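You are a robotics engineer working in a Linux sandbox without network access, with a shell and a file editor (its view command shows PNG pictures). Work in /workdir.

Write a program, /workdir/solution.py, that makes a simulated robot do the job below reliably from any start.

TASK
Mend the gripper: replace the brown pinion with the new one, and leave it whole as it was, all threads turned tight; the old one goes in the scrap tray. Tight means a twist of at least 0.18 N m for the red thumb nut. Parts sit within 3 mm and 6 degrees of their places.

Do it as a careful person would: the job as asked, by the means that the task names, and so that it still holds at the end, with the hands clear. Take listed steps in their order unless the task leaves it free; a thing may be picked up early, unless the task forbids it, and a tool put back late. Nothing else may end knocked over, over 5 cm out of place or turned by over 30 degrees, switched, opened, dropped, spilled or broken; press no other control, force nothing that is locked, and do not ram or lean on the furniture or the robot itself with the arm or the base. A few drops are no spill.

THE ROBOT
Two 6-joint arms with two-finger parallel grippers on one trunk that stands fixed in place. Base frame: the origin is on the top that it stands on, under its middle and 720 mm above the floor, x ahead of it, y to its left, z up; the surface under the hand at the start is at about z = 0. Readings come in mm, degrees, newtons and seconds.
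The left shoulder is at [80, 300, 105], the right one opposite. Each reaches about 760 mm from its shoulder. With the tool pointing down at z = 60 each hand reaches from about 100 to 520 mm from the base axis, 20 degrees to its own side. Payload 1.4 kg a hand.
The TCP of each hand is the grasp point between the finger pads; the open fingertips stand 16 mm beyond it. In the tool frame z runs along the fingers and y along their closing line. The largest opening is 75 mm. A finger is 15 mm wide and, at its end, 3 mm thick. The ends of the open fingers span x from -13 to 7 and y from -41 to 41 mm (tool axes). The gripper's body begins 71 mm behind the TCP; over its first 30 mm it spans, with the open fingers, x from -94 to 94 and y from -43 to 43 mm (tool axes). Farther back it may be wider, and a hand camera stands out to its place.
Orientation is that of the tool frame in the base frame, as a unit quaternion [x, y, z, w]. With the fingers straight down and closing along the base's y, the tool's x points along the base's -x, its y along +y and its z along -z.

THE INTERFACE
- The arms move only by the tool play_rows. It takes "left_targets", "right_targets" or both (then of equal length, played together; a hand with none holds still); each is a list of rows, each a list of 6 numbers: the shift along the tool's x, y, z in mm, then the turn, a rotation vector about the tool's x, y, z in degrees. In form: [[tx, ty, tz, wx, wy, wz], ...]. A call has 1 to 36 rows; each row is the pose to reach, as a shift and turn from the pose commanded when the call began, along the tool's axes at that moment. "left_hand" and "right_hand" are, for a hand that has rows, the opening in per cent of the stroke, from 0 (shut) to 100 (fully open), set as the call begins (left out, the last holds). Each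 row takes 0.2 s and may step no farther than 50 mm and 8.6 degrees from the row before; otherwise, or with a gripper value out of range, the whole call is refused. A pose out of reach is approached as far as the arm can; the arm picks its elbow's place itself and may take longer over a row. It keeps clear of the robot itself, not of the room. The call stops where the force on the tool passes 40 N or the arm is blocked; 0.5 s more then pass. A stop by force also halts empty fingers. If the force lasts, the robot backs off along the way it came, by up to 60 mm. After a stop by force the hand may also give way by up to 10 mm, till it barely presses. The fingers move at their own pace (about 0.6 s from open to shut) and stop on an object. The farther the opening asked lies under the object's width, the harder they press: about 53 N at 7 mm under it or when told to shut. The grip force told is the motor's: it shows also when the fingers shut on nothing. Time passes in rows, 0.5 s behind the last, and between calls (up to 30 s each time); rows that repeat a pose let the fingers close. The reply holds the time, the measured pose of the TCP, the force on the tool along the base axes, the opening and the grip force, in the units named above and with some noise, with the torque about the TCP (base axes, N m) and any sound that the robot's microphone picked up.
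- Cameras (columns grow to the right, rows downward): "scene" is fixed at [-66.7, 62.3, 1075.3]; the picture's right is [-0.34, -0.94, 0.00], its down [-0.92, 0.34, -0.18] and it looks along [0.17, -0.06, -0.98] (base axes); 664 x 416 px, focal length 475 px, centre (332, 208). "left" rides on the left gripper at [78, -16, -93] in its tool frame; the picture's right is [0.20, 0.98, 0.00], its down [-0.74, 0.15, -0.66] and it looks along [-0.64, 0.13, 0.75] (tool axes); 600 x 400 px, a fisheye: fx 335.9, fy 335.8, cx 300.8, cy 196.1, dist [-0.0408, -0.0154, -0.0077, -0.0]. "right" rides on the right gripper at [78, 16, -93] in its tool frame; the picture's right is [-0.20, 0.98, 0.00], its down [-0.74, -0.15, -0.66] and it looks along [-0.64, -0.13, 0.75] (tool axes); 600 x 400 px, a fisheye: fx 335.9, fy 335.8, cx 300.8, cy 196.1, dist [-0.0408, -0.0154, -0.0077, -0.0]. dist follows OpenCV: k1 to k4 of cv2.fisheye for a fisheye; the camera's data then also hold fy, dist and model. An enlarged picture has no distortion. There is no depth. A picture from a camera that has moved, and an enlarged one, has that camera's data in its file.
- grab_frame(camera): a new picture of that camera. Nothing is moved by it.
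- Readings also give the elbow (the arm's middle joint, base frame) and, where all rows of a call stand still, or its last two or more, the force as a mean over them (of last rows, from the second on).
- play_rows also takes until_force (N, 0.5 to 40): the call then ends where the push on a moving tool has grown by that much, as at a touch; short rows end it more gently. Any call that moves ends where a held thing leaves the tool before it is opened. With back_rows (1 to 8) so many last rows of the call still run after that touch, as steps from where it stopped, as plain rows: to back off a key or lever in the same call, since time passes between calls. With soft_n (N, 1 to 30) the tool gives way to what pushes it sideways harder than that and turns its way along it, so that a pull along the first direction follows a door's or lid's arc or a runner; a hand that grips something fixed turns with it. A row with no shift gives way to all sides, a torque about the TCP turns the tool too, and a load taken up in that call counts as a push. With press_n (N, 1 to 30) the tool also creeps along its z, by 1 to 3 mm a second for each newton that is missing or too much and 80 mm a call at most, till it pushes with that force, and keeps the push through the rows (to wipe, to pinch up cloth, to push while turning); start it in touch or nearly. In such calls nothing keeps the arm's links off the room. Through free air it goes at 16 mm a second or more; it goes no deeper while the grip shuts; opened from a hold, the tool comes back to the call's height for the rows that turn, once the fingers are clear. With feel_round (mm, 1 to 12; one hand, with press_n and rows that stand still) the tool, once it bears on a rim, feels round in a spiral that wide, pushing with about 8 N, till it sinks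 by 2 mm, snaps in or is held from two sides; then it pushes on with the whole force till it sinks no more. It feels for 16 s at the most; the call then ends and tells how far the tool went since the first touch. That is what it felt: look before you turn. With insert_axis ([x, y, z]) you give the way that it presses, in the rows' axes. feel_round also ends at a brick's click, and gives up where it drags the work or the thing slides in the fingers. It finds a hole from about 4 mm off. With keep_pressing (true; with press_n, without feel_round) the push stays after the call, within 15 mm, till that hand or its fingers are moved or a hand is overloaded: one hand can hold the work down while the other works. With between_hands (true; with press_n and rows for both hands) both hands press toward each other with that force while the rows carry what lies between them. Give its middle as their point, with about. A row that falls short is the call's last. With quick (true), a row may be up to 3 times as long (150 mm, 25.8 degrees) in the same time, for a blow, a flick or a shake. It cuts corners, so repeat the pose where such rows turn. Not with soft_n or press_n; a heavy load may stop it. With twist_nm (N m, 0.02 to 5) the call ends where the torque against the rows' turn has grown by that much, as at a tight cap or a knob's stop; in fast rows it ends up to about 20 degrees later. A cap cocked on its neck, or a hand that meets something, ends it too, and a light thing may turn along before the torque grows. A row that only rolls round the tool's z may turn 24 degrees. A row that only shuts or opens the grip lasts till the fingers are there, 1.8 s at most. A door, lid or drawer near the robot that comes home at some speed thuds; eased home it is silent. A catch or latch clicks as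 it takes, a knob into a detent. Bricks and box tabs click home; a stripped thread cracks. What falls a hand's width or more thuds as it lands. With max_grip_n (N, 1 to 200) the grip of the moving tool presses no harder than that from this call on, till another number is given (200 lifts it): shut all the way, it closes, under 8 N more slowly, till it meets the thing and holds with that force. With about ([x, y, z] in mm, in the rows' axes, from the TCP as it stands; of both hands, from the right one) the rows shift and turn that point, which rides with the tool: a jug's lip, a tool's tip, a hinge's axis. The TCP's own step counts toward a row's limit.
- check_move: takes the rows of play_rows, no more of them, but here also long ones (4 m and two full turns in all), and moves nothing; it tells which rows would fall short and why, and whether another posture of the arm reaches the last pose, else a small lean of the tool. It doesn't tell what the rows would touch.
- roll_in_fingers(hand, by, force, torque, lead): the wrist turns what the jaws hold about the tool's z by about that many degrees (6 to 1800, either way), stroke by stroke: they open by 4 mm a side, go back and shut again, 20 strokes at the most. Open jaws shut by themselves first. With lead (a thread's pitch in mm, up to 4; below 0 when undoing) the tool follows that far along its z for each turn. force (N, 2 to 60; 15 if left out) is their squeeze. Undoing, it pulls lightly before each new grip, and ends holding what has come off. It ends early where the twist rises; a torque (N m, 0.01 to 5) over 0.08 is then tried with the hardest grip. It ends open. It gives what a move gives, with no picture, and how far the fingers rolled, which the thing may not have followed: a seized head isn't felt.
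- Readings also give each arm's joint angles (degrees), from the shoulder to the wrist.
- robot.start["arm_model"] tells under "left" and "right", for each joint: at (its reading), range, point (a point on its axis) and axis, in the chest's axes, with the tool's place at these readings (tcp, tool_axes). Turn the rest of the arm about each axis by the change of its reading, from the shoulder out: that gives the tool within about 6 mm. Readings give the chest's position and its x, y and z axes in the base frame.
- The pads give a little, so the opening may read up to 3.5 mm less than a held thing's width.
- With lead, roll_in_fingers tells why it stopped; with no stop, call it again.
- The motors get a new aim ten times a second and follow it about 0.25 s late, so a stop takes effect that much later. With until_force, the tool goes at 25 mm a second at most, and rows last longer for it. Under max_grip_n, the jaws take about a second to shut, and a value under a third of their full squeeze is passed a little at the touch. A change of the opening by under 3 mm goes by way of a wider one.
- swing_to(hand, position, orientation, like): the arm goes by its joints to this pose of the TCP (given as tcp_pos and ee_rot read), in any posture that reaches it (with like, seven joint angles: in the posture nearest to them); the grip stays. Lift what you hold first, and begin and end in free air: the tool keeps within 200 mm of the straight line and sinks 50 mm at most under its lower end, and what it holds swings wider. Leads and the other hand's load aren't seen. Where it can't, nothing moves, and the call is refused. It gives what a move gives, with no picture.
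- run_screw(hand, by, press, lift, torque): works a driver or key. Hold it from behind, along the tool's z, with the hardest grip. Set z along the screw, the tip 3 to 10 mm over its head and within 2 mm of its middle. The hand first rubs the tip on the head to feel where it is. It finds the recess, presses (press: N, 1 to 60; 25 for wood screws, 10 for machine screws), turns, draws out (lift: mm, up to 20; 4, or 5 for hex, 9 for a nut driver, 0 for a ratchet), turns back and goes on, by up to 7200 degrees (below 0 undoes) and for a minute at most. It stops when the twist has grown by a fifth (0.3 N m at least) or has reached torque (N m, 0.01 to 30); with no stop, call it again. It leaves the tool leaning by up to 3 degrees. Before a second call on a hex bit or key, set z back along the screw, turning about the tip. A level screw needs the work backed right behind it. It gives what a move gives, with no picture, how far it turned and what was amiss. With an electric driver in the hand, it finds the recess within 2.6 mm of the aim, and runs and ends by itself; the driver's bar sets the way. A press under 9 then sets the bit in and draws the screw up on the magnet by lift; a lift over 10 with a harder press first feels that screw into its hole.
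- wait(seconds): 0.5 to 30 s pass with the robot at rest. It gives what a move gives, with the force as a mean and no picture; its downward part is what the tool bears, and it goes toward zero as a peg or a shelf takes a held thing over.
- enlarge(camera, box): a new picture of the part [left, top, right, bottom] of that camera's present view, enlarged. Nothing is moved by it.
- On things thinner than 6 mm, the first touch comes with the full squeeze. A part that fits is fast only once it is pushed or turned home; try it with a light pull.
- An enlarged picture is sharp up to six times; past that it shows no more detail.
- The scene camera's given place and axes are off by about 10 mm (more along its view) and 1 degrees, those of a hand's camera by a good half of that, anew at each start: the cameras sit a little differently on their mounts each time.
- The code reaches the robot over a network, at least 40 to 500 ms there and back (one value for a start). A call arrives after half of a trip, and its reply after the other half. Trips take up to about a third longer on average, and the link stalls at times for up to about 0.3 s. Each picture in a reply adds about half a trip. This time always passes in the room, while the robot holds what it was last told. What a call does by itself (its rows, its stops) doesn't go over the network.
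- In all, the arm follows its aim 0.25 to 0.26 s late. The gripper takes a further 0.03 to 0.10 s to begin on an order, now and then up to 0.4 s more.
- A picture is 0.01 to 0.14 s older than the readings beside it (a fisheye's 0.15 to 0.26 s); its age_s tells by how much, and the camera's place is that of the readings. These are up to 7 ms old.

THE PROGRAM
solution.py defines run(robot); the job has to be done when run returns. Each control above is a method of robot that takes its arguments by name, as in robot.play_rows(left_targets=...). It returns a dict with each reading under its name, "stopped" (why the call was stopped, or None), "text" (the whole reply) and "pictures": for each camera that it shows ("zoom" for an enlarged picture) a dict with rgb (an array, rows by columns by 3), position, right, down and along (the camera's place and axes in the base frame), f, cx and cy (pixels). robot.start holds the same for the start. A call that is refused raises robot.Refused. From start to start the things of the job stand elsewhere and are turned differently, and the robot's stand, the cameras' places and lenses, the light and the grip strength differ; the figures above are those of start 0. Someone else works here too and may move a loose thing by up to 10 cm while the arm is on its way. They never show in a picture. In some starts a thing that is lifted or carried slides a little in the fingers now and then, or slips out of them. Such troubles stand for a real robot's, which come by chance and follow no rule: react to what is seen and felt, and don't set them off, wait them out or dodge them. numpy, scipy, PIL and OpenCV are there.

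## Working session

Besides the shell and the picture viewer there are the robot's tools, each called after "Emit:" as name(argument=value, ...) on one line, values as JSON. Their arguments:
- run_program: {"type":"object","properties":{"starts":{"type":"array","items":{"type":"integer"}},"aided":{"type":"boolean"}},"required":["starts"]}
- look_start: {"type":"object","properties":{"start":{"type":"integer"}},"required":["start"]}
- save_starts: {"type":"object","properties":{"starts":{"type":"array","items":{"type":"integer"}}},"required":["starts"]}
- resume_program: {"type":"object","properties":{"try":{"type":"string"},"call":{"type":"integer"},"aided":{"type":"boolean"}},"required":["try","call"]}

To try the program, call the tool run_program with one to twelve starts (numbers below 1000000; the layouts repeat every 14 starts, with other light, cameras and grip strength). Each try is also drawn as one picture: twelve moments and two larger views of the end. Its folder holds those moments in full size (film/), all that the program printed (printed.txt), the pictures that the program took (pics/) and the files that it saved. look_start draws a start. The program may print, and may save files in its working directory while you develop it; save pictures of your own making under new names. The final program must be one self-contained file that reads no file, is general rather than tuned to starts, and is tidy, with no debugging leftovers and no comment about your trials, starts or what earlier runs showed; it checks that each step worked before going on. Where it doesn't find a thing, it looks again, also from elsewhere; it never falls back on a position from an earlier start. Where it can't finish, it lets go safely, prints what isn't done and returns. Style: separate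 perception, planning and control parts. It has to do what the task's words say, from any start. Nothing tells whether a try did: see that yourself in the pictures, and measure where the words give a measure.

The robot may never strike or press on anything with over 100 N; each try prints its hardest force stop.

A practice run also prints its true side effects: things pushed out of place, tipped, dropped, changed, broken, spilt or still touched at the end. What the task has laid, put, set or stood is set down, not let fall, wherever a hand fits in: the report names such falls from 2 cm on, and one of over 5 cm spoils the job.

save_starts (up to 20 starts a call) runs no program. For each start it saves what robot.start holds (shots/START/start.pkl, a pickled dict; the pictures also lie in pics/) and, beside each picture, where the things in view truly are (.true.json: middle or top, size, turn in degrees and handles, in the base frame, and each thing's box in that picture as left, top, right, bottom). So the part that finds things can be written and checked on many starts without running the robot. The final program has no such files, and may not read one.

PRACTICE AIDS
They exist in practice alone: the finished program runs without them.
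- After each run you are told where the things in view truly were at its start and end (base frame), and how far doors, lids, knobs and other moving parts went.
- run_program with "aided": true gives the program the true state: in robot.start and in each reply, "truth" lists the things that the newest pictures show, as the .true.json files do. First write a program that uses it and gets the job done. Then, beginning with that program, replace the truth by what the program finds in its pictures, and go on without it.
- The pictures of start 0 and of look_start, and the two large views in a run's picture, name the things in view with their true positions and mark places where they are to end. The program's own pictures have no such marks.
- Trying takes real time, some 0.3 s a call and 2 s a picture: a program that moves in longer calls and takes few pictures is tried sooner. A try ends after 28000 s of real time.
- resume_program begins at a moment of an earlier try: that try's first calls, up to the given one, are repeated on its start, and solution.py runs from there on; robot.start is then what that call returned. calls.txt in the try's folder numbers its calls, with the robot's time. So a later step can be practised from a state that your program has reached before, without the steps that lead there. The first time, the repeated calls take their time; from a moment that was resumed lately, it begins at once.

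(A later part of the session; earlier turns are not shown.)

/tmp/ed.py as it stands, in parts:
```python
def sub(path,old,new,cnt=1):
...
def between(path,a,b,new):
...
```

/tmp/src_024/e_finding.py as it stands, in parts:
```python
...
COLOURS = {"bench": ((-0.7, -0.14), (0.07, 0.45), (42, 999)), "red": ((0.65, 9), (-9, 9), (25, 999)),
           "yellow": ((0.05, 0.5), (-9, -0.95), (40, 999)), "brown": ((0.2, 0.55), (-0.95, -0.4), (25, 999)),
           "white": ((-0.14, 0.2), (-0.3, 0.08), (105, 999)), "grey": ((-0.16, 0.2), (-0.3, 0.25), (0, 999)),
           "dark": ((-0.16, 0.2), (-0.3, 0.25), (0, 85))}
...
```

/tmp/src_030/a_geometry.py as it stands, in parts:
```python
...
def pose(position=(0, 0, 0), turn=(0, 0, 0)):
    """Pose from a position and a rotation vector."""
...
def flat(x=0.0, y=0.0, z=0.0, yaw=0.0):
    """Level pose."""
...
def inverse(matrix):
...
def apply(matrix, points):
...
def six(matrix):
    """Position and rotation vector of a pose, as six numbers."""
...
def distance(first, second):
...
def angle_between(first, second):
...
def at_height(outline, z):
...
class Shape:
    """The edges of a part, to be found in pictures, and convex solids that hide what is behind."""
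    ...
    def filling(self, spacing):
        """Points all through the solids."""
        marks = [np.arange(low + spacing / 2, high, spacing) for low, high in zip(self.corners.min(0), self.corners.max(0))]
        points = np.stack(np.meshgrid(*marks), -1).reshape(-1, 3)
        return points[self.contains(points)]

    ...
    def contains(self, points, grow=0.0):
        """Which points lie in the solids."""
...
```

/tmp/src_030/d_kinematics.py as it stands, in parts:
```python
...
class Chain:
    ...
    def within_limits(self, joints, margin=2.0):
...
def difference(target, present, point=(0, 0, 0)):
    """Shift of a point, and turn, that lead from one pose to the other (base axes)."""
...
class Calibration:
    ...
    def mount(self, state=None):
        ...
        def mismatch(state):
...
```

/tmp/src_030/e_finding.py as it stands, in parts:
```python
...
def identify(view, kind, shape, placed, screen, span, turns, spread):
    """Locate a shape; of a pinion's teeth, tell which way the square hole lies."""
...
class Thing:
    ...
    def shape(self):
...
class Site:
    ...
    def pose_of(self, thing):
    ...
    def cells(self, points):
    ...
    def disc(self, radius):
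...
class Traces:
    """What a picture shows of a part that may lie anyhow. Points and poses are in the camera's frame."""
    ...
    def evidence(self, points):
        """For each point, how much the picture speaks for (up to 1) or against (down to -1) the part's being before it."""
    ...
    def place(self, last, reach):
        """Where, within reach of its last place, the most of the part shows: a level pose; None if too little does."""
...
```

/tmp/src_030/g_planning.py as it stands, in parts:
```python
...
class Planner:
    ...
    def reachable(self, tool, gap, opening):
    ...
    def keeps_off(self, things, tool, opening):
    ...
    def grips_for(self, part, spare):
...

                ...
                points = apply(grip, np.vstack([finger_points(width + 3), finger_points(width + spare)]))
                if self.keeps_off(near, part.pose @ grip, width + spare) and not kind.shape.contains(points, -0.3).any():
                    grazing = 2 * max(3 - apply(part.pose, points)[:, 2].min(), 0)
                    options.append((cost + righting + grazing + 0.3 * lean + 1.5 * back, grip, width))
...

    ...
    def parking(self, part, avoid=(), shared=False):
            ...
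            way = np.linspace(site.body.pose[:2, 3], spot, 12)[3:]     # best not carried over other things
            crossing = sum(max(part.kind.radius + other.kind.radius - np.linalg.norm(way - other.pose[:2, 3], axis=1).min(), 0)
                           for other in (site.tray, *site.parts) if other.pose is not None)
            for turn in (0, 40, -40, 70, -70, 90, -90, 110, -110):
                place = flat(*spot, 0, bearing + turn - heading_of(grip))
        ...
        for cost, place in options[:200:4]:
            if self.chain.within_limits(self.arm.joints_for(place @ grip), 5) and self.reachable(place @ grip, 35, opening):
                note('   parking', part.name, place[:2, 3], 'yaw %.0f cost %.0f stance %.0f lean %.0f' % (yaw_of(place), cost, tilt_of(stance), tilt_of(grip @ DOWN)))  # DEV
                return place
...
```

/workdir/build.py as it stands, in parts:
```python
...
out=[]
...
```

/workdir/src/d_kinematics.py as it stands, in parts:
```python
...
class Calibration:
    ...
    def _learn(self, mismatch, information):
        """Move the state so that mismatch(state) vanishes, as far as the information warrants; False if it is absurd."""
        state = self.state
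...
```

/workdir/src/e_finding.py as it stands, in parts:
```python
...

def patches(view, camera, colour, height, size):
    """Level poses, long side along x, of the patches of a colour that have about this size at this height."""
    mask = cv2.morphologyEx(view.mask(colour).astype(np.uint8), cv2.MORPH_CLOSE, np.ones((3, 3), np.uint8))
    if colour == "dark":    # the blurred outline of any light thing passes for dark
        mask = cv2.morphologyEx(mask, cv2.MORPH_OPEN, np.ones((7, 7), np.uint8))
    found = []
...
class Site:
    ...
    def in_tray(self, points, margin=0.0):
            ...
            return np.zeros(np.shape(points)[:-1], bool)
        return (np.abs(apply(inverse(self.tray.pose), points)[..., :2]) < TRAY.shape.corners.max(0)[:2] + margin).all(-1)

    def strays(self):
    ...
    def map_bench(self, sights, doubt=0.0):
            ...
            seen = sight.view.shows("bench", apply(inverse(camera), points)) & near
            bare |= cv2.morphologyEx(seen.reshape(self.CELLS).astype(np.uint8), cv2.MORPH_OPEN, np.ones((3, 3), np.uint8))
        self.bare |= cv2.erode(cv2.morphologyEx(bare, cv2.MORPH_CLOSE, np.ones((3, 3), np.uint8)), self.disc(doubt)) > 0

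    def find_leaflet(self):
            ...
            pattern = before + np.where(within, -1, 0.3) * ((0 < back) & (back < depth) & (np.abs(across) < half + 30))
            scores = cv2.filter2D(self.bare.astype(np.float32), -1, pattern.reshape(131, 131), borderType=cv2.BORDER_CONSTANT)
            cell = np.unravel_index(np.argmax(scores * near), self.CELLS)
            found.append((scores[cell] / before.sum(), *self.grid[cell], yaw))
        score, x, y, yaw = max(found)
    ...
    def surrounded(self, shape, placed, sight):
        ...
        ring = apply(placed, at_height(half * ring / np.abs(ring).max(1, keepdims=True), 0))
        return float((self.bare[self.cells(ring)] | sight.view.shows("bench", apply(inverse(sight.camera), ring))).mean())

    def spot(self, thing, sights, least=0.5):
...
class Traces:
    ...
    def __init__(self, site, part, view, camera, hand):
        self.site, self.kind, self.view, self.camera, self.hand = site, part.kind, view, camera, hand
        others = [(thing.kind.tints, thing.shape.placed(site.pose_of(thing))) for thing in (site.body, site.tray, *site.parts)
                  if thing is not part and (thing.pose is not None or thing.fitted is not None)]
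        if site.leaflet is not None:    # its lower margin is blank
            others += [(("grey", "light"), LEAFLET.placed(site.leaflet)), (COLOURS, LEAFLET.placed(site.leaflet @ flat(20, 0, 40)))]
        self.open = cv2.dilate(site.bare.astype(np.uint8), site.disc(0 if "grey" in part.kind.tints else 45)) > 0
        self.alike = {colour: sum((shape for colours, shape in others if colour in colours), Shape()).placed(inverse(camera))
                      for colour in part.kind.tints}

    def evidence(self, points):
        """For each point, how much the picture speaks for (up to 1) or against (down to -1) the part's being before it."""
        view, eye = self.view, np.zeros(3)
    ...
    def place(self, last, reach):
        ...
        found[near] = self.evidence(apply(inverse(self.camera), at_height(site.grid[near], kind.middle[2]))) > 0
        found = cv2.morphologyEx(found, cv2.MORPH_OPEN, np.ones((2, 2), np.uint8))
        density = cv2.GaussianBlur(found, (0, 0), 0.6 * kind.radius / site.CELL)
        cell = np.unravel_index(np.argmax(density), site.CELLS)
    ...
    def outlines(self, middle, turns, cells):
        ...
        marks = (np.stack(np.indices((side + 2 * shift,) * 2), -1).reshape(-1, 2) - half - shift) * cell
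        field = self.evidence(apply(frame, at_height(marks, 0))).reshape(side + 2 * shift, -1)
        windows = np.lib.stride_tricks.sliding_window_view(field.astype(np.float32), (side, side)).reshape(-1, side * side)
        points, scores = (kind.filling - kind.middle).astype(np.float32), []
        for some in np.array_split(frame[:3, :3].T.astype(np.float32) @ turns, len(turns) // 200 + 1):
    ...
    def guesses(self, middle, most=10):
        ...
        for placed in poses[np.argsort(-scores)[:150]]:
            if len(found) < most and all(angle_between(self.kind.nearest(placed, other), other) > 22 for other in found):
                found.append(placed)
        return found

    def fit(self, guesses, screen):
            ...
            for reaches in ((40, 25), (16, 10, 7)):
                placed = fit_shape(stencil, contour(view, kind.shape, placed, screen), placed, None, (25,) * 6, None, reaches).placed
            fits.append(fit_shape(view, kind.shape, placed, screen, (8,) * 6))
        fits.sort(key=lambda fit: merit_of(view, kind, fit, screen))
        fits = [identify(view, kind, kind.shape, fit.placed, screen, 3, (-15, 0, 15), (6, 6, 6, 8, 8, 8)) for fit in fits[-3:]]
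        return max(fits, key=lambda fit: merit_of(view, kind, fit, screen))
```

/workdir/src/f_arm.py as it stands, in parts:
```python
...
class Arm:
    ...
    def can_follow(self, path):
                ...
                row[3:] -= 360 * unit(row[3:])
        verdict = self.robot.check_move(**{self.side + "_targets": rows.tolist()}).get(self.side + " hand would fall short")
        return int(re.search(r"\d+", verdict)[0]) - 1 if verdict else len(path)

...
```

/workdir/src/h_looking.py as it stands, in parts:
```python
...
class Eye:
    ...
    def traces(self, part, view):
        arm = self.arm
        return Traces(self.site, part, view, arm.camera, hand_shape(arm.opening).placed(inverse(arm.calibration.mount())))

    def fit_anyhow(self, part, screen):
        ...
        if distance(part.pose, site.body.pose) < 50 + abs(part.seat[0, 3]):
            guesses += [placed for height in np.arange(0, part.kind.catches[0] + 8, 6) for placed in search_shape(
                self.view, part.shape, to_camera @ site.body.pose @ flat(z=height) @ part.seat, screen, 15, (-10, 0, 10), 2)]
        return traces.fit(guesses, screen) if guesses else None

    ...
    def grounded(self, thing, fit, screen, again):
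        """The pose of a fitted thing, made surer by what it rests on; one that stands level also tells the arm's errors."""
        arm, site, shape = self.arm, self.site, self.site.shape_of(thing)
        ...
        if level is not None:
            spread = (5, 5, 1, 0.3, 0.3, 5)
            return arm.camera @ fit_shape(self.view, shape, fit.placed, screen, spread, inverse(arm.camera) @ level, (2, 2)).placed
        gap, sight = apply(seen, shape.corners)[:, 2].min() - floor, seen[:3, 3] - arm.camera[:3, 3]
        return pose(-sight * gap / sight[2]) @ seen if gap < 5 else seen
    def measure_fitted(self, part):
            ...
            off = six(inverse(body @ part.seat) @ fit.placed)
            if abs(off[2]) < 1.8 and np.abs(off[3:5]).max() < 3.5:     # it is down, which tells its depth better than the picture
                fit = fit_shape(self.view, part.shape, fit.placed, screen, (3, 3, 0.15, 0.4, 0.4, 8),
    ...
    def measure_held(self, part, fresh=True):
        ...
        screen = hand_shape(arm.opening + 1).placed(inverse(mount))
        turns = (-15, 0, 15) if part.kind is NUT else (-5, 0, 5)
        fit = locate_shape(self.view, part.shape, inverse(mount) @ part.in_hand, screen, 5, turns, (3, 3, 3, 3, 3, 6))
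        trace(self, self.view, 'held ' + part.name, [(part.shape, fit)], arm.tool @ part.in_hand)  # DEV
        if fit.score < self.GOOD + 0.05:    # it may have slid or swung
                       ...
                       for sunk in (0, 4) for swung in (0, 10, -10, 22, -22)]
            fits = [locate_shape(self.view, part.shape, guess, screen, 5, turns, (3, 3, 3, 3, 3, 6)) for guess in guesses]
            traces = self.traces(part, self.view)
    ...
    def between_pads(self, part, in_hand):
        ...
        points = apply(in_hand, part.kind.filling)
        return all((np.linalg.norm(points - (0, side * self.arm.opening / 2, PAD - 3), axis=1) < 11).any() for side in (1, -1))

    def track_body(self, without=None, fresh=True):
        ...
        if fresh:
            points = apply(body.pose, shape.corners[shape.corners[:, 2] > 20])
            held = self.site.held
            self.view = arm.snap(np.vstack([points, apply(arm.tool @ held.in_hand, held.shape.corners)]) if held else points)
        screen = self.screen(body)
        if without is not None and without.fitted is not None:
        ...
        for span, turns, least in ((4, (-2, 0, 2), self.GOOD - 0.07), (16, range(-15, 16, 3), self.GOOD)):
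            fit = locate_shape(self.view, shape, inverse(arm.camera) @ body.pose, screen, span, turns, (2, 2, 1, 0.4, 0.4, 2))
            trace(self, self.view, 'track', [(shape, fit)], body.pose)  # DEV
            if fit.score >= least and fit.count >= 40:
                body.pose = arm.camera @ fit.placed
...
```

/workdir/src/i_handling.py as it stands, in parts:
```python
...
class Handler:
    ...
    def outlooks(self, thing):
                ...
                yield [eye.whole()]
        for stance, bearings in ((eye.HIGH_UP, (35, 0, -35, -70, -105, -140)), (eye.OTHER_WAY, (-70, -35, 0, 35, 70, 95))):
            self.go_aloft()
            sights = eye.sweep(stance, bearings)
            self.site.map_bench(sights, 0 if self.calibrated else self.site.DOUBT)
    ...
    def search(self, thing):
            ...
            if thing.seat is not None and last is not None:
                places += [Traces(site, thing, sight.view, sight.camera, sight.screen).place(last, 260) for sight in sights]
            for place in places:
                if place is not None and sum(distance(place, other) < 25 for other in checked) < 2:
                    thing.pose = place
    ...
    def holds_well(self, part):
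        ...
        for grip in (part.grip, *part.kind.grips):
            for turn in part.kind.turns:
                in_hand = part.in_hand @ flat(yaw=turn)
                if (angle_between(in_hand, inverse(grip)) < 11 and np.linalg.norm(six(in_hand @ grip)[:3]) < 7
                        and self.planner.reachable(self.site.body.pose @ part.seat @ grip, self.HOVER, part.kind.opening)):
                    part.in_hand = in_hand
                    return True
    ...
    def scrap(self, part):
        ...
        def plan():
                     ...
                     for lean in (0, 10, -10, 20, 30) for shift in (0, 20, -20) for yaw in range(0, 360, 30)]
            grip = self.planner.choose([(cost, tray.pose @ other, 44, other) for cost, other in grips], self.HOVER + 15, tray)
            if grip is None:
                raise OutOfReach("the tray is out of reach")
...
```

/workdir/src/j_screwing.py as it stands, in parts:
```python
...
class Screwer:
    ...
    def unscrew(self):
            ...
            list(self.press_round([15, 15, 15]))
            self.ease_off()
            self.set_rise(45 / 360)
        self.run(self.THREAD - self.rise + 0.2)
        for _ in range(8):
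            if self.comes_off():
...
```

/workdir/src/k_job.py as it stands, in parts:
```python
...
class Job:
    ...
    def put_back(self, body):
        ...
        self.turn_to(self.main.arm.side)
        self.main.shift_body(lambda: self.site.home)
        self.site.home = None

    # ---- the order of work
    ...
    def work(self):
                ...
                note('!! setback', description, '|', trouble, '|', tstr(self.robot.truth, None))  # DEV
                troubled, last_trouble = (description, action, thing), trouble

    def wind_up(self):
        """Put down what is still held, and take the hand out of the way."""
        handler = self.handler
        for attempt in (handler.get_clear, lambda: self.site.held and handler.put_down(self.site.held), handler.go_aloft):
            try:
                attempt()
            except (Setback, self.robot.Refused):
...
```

```bash
cd /workdir; grep -v "check_move\|surprise" runs/031_start54/log.txt | cut -c1-220
```

```text
  #56 close gripper s0.82 n961 [-0.68  0.02  0.07 -0.02  0.26 -0.13]
   merit 0.82 colour 0.65
   close_on [-0.32  0.51  0.05 -0.12  0.09 -0.14]
   shift [ 0.54 -0.54  4.54 -0.11 -0.13 -0.02] [-0.7  0.8 -6.5] body 179,201,31 y-80; nut 169,258,69 y-80; nut 190,144,69 y-80
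   shift [ 1.16  0.41  9.26  0.17 -0.39 -0.01] [ -1.7   1.3 -11. ] body 179,199,32 y-80; nut 168,257,70 y-80; nut 189,143,70 y-80
   shift [10.49 -2.09  9.29 -0.67 -2.92  0.18] [-4.2  1.9 -9. ] body 196,195,32 y-80 t3; nut 187,252,70 y-80 t3; nut 208,138,70 y-80 t3
   shift [ 9.7  -1.19  1.62 -0.47 -2.7  -0.03] [-2.2 -2.2 -2.2] body 196,195,32 y-80 t3; nut 187,252,70 y-80 t3; nut 208,138,70 y-80 t3
   shift [ 9.81 -1.47 -1.83 -0.26 -2.37 -0.13] [ 0.1 -1.9  5.1] body 196,195,32 y-79 t2; nut 187,252,70 y-79 t2; nut 208,138,70 y-79 t2
  #70 close gripper s0.79 n792 [ 0.22  1.84 -0.11  0.09 -0.03 -0.06]
   merit 0.79 colour 0.64
  #73 close gripper s0.83 n937 [-0.82 -1.   -0.17 -0.22  0.12  0.04]
   merit 0.83 colour 0.63
   close_on [ 0.04  0.43 -0.08  0.16  0.06  0.09]
   shift [ 0.7  -0.49  4.56 -0.09 -0.13  0.02] [-1.7  2.6 -7.1] body 195,194,31 y-79; nut 184,251,69 y-79; nut 205,137,69 y-79
   shift [ 0.08  0.57  7.09  0.04 -0.22  0.11] [ -2.9   2.5 -11. ] body 195,193,34 y-79; nut 185,250,72 y-79; nut 206,136,73 y-79
   shift [ 3.05 -0.39  8.86 -0.37 -1.39  0.17] [ -3.5   1.1 -10. ] body 201,192,32 y-80 t1; nut 191,249,71 y-80 t1; nut 212,135,70 y-80 t1
   shift [ 0.86  2.31  2.48  0.27 -0.65  0.08] [ 4.  -3.1 -0.4] body 203,189,31 y-80 t1; nut 193,247,69 y-80 t1; nut 214,132,69 y-80 t1
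   shift [ 0.59  2.42 -1.13  0.4  -0.51  0.05] [ 2.5 -2.5  2. ] body 203,189,31 y-79 t1; nut 193,246,69 y-79 t1; nut 214,132,69 y-79 t1
  #87 close gripper s0.81 n844 [ 0.48  1.28  0.27  0.06 -0.01 -0.04]
   merit 0.81 colour 0.61
after body 203,189,31 y-79; pini 119,66,5 y21; jaw 211,203,52 y-80; jaw 194,175,52 y100; cove 203,189,53 y-79; nut 192,246,69 y-79; nut 213,132,69 y-79; pini 203,189,33 y-80; tray 238,420,14 y-132 [202.31 187.45] 99.8453
  #90 close gripper s0.82 n928 [ 0.55 -0.14 -0.17 -0.05 -0.09 -0.01]
   merit 0.82 colour 0.62
   close_on [ 0.07  0.41  0.12 -0.11 -0.22  0.06]
   shift [ 0.51 -0.58  4.47 -0.1  -0.07  0.02] [-1.3  1.4 -8.6] body 203,189,31 y-79; nut 192,246,69 y-79; nut 213,132,69 y-79
   shift [ 1.1   0.85  7.57  0.27 -0.42  0.01] [ -2.3   1.  -10.6] body 202,187,33 y-79 t1; nut 192,244,71 y-79 t1; nut 213,130,72 y-79 t1
   shift [-1.37  1.64  7.68 -0.02 -0.39 -0.1 ] [ 3.9 -2.1 -6.7] body 182,198,33 y-79; nut 171,255,72 y-79; nut 193,141,71 y-79
   shift [-0.72  1.39  2.2   0.27 -0.13 -0.04] [ 2.5 -2.  -1.9] body 181,199,31 y-79; nut 170,256,69 y-79; nut 192,142,70 y-79
   shift [-1.31  2.23 -1.41  0.4   0.03 -0.05] [ 3.3 -3.3  2.6] body 181,198,31 y-79; nut 170,255,69 y-79; nut 192,141,69 y-79
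  #105 close gripper s0.79 n853 [0.07 0.57 0.45 0.03 0.02 0.03]
   merit 0.79 colour 0.62
after body 181,198,31 y-79; pini 119,66,5 y21; jaw 189,213,52 y-80; jaw 172,184,52 y100; cove 181,198,53 y-79; nut 170,255,69 y-79; nut 191,141,69 y-79; pini 181,198,33 y-79; tray 238,420,14 y-132 [180.55 196.84] 100.058
```

```bash
cd /workdir && python - <<'E'
import sys; sys.path.insert(0,'/tmp')
from ed import *
between('i_handling.py','''        try:
            for tool, lift in ((start, 5)''','''        finally:''','''        try:
            for lift in range(4, 27, 4):    # the arm sags under the weight
                arm.move(pose((0, 0, lift)) @ start, 2, free=False)
                if arm.tool[2, 3] - start[2, 3] > 5:
                    break
            arm.move(pose((0, 0, lift)) @ goal, 3, free=False)
            note('   shift', lift, difference(goal, arm.tool), arm.force, tstr(arm.robot.truth))  # DEV
            arm.move(pose((0, 0, 4)) @ goal, 2, free=False)
            arm.move(goal, 1.5, free=False)
''')
E
python build.py /tmp/sol.py; awk 'length>120{print FILENAME":"FNR": "length}' src/*.py | while IFS=: read f n l; do sed -n ${n}p $f | grep -q '# DEV$' || echo "$f:$n:$l"; done
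```

```text
2770 lines; 32 over 120
src/a_geometry.py:201: 124
src/d_kinematics.py:121: 121
src/e_finding.py:144: 121
src/e_finding.py:176: 122
src/e_finding.py:190: 126
src/e_finding.py:206: 122
src/e_finding.py:259: 126
src/e_finding.py:262: 132
src/e_finding.py:264: 125
src/e_finding.py:268: 123
src/e_finding.py:298: 123
src/e_finding.py:320: 121
src/e_finding.py:331: 133
src/e_finding.py:334: 127
src/f_arm.py:102: 124
src/g_planning.py:157: 121
src/g_planning.py:209: 127
src/g_planning.py:223: 124
src/h_looking.py:61: 122
src/h_looking.py:75: 125
src/h_looking.py:104: 124
src/h_looking.py:114: 131
src/h_looking.py:132: 130
src/h_looking.py:154: 122
src/h_looking.py:167: 127
src/h_looking.py:175: 125
src/h_looking.py:180: 126
src/i_handling.py:112: 123
src/i_handling.py:129: 124
src/i_handling.py:205: 123
src/i_handling.py:329: 126
src/k_job.py:213: 122
```

```bash
cd /workdir && cat > /tmp/e32.py <<'E'
import sys; sys.path.insert(0,'/tmp')
from ed import *
sub('a_geometry.py','''        marks = [np.arange(low + spacing / 2, high, spacing) for low, high in zip(self.corners.min(0), self.corners.max(0))]
''','''        bounds = zip(self.corners.min(0), self.corners.max(0))
        marks = [np.arange(low + spacing / 2, high, spacing) for low, high in bounds]
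''')
sub('d_kinematics.py','''"""Move the state so that mismatch(state) vanishes, as far as the information warrants; False if it is absurd."""''','''"""Shrink mismatch(state) as far as the information warrants; False if that would be absurd."""''')
sub('e_finding.py','''        return (np.abs(apply(inverse(self.tray.pose), points)[..., :2]) < TRAY.shape.corners.max(0)[:2] + margin).all(-1)
''','''        offsets = np.abs(apply(inverse(self.tray.pose), points)[..., :2])
        return (offsets < TRAY.shape.corners.max(0)[:2] + margin).all(-1)
''')
sub('e_finding.py','''            bare |= cv2.morphologyEx(seen.reshape(self.CELLS).astype(np.uint8), cv2.MORPH_OPEN, np.ones((3, 3), np.uint8))
        self.bare |= cv2.erode(cv2.morphologyEx(bare, cv2.MORPH_CLOSE, np.ones((3, 3), np.uint8)), self.disc(doubt)) > 0
''','''            bare |= morphed(seen.reshape(self.CELLS).astype(np.uint8), cv2.MORPH_OPEN, 3)
        self.bare |= cv2.erode(morphed(bare, cv2.MORPH_CLOSE, 3), self.disc(doubt)) > 0
''')
sub('e_finding.py','''def patches(view, camera, colour, height, size):''','''def morphed(mask, operation, size):
    return cv2.morphologyEx(mask, operation, np.ones((size, size), np.uint8))


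def patches(view, camera, colour, height, size):''')
sub('e_finding.py','cv2.morphologyEx(view.mask(colour).astype(np.uint8), cv2.MORPH_CLOSE, np.ones((3, 3), np.uint8))','morphed(view.mask(colour).astype(np.uint8), cv2.MORPH_CLOSE, 3)')
sub('e_finding.py','cv2.morphologyEx(mask, cv2.MORPH_OPEN, np.ones((7, 7), np.uint8))','morphed(mask, cv2.MORPH_OPEN, 7)')
sub('e_finding.py','''        found = cv2.morphologyEx(found, cv2.MORPH_OPEN, np.ones((2, 2), np.uint8))
        density = cv2.GaussianBlur(found, (0, 0),''','''        density = cv2.GaussianBlur(morphed(found, cv2.MORPH_OPEN, 2), (0, 0),''')
sub('e_finding.py','''            scores = cv2.filter2D(self.bare.astype(np.float32), -1, pattern.reshape(131, 131), borderType=cv2.BORDER_CONSTANT)
''','''            scores = cv2.filter2D(self.bare.astype(np.float32), -1, pattern.reshape(131, 131),
                                  borderType=cv2.BORDER_CONSTANT)
''')
sub('e_finding.py','''        return float((self.bare[self.cells(ring)] | sight.view.shows("bench", apply(inverse(sight.camera), ring))).mean())
''','''        shown = sight.view.shows("bench", apply(inverse(sight.camera), ring))
        return float((self.bare[self.cells(ring)] | shown).mean())
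''')
sub('e_finding.py','''        others = [(thing.kind.tints, thing.shape.placed(site.pose_of(thing))) for thing in (site.body, site.tray, *site.parts)
                  if thing is not part and (thing.pose is not None or thing.fitted is not None)]
''','''        others = [(thing.kind.tints, thing.shape.placed(site.pose_of(thing)))
                  for thing in (site.body, site.tray, *site.parts)
                  if thing is not part and (thing.pose is not None or thing.fitted is not None)]
''')
sub('e_finding.py','''            others += [(("grey", "light"), LEAFLET.placed(site.leaflet)), (COLOURS, LEAFLET.placed(site.leaflet @ flat(20, 0, 40)))]
''','''            others += [(("grey", "light"), LEAFLET.placed(site.leaflet)),
                       (COLOURS, LEAFLET.placed(site.leaflet @ flat(20, 0, 40)))]
''')
sub('e_finding.py','''        self.alike = {colour: sum((shape for colours, shape in others if colour in colours), Shape()).placed(inverse(camera))
                      for colour in part.kind.tints}
''','''        others = [(colours, shape.placed(inverse(camera))) for colours, shape in others]
        self.alike = {colour: sum((shape for colours, shape in others if colour in colours), Shape())
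                      for colour in part.kind.tints}
''')
sub('e_finding.py','''"""For each point, how much the picture speaks for (up to 1) or against (down to -1) the part's being before it."""''','''"""For each point, how much the picture speaks for (1) or against (-1) the part's being before it."""''')
sub('e_finding.py','''        field = self.evidence(apply(frame, at_height(marks, 0))).reshape(side + 2 * shift, -1)
        windows = np.lib.stride_tricks.sliding_window_view(field.astype(np.float32), (side, side)).reshape(-1, side * side)
''','''        field = self.evidence(apply(frame, at_height(marks, 0))).reshape(side + 2 * shift, -1).astype(np.float32)
        windows = np.lib.stride_tricks.sliding_window_view(field, (side, side)).reshape(-1, side * side)
''')
sub('e_finding.py','''            if len(found) < most and all(angle_between(self.kind.nearest(placed, other), other) > 22 for other in found):
                found.append(placed)
''','''            if all(angle_between(self.kind.nearest(placed, other), other) > 22 for other in found):
                found.append(placed)
            if len(found) == most:
                break
''')
sub('e_finding.py','''                placed = fit_shape(stencil, contour(view, kind.shape, placed, screen), placed, None, (25,) * 6, None, reaches).placed
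''','''                outline = contour(view, kind.shape, placed, screen)
                placed = fit_shape(stencil, outline, placed, spread=(25,) * 6, reaches=reaches).placed
''')
sub('e_finding.py','''        fits = [identify(view, kind, kind.shape, fit.placed, screen, 3, (-15, 0, 15), (6, 6, 6, 8, 8, 8)) for fit in fits[-3:]]
''','''        fits = [identify(view, kind, kind.shape, fit.placed, screen, 3, (-15, 0, 15), (6, 6, 6, 8, 8, 8))
                for fit in fits[-3:]]
''')
sub('f_arm.py','''        verdict = self.robot.check_move(**{self.side + "_targets": rows.tolist()}).get(self.side + " hand would fall short")
''','''        reply = self.robot.check_move(**{self.side + "_targets": rows.tolist()})
        verdict = reply.get(self.side + " hand would fall short")
''')
sub('g_planning.py','''                if self.keeps_off(near, part.pose @ grip, width + spare) and not kind.shape.contains(points, -0.3).any():
''','''                if (self.keeps_off(near, part.pose @ grip, width + spare)
                        and not kind.shape.contains(points, -0.3).any()):
''')
sub('g_planning.py','''            crossing = sum(max(part.kind.radius + other.kind.radius - np.linalg.norm(way - other.pose[:2, 3], axis=1).min(), 0)
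                           for other in (site.tray, *site.parts) if other.pose is not None)
''','''            gaps = [np.linalg.norm(way - other.pose[:2, 3], axis=1).min() - other.kind.radius
                    for other in (site.tray, *site.parts) if other.pose is not None]
            crossing = sum(max(part.kind.radius - gap, 0) for gap in gaps)
''')
sub('g_planning.py','''            if self.chain.within_limits(self.arm.joints_for(place @ grip), 5) and self.reachable(place @ grip, 35, opening):
''','''            tool = place @ grip
            if self.chain.within_limits(self.arm.joints_for(tool), 5) and self.reachable(tool, 35, opening):
''')
sub('h_looking.py','''        return Traces(self.site, part, view, arm.camera, hand_shape(arm.opening).placed(inverse(arm.calibration.mount())))
''','''        hand = hand_shape(arm.opening).placed(inverse(arm.calibration.mount()))
        return Traces(self.site, part, view, arm.camera, hand)
''')
sub('h_looking.py','''            guesses += [placed for height in np.arange(0, part.kind.catches[0] + 8, 6) for placed in search_shape(
                self.view, part.shape, to_camera @ site.body.pose @ flat(z=height) @ part.seat, screen, 15, (-10, 0, 10), 2)]
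''','''            for height in np.arange(0, part.kind.catches[0] + 8, 6):
                over_seat = to_camera @ site.body.pose @ flat(z=height) @ part.seat
                guesses += search_shape(self.view, part.shape, over_seat, screen, 15, (-10, 0, 10), 2)
''')
sub('h_looking.py','''"""The pose of a fitted thing, made surer by what it rests on; one that stands level also tells the arm's errors."""''','''"""The pose from a fit, made surer by what the thing rests on; a level one also tells the arm's errors."""''')
sub('h_looking.py','''            spread = (5, 5, 1, 0.3, 0.3, 5)
            return arm.camera @ fit_shape(self.view, shape, fit.placed, screen, spread, inverse(arm.camera) @ level, (2, 2)).placed
''','''            spread, prior = (5, 5, 1, 0.3, 0.3, 5), inverse(arm.camera) @ level
            return arm.camera @ fit_shape(self.view, shape, fit.placed, screen, spread, prior, (2, 2)).placed
''')
sub('h_looking.py','''     # it is down, which tells its depth better than the picture''','''     # it is down, which tells its depth''')
sub('h_looking.py','''        turns = (-15, 0, 15) if part.kind is NUT else (-5, 0, 5)
        fit = locate_shape(self.view, part.shape, inverse(mount) @ part.in_hand, screen, 5, turns, (3, 3, 3, 3, 3, 6))
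''','''        turns, spread = (-15, 0, 15) if part.kind is NUT else (-5, 0, 5), (3, 3, 3, 3, 3, 6)
        fit = locate_shape(self.view, part.shape, inverse(mount) @ part.in_hand, screen, 5, turns, spread)
''')
sub('h_looking.py','screen, 5, turns, (3, 3, 3, 3, 3, 6)) for guess in guesses]','screen, 5, turns, spread) for guess in guesses]')
sub('h_looking.py','''        return all((np.linalg.norm(points - (0, side * self.arm.opening / 2, PAD - 3), axis=1) < 11).any() for side in (1, -1))
''','''        pads = [(0, side * self.arm.opening / 2, PAD - 3) for side in (1, -1)]
        return all(np.linalg.norm(points - pad, axis=1).min() < 11 for pad in pads)
''')
sub('h_looking.py','''            points = apply(body.pose, shape.corners[shape.corners[:, 2] > 20])
            held = self.site.held
            self.view = arm.snap(np.vstack([points, apply(arm.tool @ held.in_hand, held.shape.corners)]) if held else points)
''','''            points, held = apply(body.pose, shape.corners[shape.corners[:, 2] > 20]), self.site.held
            if held:
                points = np.vstack([points, apply(arm.tool @ held.in_hand, held.shape.corners)])
            self.view = arm.snap(points)
''')
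sub('h_looking.py','''            fit = locate_shape(self.view, shape, inverse(arm.camera) @ body.pose, screen, span, turns, (2, 2, 1, 0.4, 0.4, 2))
''','''            fit = locate_shape(self.view, shape, inverse(arm.camera) @ body.pose, screen, span, turns,
                               spread=(2, 2, 1, 0.4, 0.4, 2))
''')
sub('i_handling.py','''        for stance, bearings in ((eye.HIGH_UP, (35, 0, -35, -70, -105, -140)), (eye.OTHER_WAY, (-70, -35, 0, 35, 70, 95))):
''','''        for stance, bearings in ((eye.HIGH_UP, (35, 0, -35, -70, -105, -140)),
                                 (eye.OTHER_WAY, (-70, -35, 0, 35, 70, 95))):
''')
sub('i_handling.py','''                places += [Traces(site, thing, sight.view, sight.camera, sight.screen).place(last, 260) for sight in sights]
''','''                places += [Traces(site, thing, sight.view, sight.camera, sight.screen).place(last, 260)
                           for sight in sights]
''')
sub('i_handling.py','''            for turn in part.kind.turns:
                in_hand = part.in_hand @ flat(yaw=turn)
                if (angle_between(in_hand, inverse(grip)) < 11 and np.linalg.norm(six(in_hand @ grip)[:3]) < 7
                        and self.planner.reachable(self.site.body.pose @ part.seat @ grip, self.HOVER, part.kind.opening)):
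''','''            tool = self.site.body.pose @ part.seat @ grip
            for turn in part.kind.turns:
                in_hand = part.in_hand @ flat(yaw=turn)
                if (angle_between(in_hand, inverse(grip)) < 11 and np.linalg.norm(six(in_hand @ grip)[:3]) < 7
                        and self.planner.reachable(tool, self.HOVER, part.kind.opening)):
''')
sub('i_handling.py','''            grip = self.planner.choose([(cost, tray.pose @ other, 44, other) for cost, other in grips], self.HOVER + 15, tray)
''','''            options = [(cost, tray.pose @ other, 44, other) for cost, other in grips]
            grip = self.planner.choose(options, self.HOVER + 15, tray)
''')
sub('k_job.py','''        handler = self.handler
        for attempt in (handler.get_clear, lambda: self.site.held and handler.put_down(self.site.held), handler.go_aloft):
            try:
''','''        def empty_hand():
            if self.site.held:
                self.handler.put_down(self.site.held)

        for attempt in (self.handler.get_clear, empty_hand, self.handler.go_aloft):
            try:
''')
E
python /tmp/e32.py; python build.py /tmp/sol.py; cat > /tmp/unused.py <<'E'
import ast,sys,collections,re
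src=open('/tmp/sol.py').read();t=ast.parse(src)
names=collections.Counter(re.findall(r'[A-Za-z_]\w*',src))
for n in ast.walk(t):
    if isinstance(n,(ast.FunctionDef,ast.ClassDef)) and names[n.name]<2: print('def',n.name)
    if isinstance(n,ast.FunctionDef):
        st={x.id for x in ast.walk(n) if isinstance(x,ast.Name) and isinstance(x.ctx,ast.Store)}|{a.arg for a in n.args.args}
        ld={x.id for x in ast.walk(n) if isinstance(x,ast.Name) and isinstance(x.ctx,ast.Load)}
        u=st-ld-{'_','self'}
        if u: print('local',n.name,u)
    if isinstance(n,ast.Attribute) and isinstance(n.ctx,ast.Store):
        if not any(isinstance(m,ast.Attribute) and isinstance(m.ctx,ast.Load) and m.attr==n.attr for m in ast.walk(t)): print('attr',n.attr)
    if isinstance(n,ast.Name) and isinstance(n.ctx,ast.Store) and n.id.isupper() and names[n.id]<2: print('const',n.id)
import builtins,symtable
defined={x.id for x in ast.walk(t) if isinstance(x,ast.Name) and isinstance(x.ctx,ast.Store)}|{x.name for x in ast.walk(t) if isinstance(x,(ast.FunctionDef,ast.ClassDef))}|{a.arg for a in ast.walk(t) if isinstance(a,ast.arg)}|{(a.asname or a.name) for a in ast.walk(t) if isinstance(a,ast.alias)}|{h.name for h in ast.walk(t) if isinstance(h,ast.ExceptHandler)}
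print('undefined',{x.id for x in ast.walk(t) if isinstance(x,ast.Name)}-defined-set(dir(builtins)))
E
python /tmp/unused.py; grep -n "note(\|trace(\|truth\|DEV" /tmp/sol.py
```

```text
2800 lines; 0 over 120
def __add__
local put_back {'body'}
undefined set()
```

```bash
cd /workdir && python - <<'E'
import sys; sys.path.insert(0,'/tmp')
from ed import *
sub('k_job.py','''                troubled, last_trouble = (description, action, thing), trouble
''','''                print(f"A setback while trying to {description}: {trouble}.")
                troubled, last_trouble = (description, action, thing), trouble
''')
sub('k_job.py','''        self.main.shift_body(lambda: self.site.home)
        self.site.home = None
''','''        home = self.site.home
        self.main.shift_body(lambda: home)
        if distance(home, body.pose) > 20:
            raise Setback("the gripper isn't back in its place")
        self.site.home = None
''')
sub('j_screwing.py','''                    self.ease_off()
                    self.set_rise(0)
                    return True
''','''                    print(f"A thumb nut is turned tight, with a twist of {np.mean(twists[-3:]):.2f} N m as read.")
                    self.ease_off()
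                    self.set_rise(0)
                    return True
''')
E
python build.py && python /tmp/unused.py; rm -rf /tmp/src_032; cp -r src /tmp/src_032; cp solution.py /tmp/solution_032.py; python -c "import solution"
```

```text
2805 lines; 0 over 120
def __add__
local put_back {'body'}
undefined set()
```

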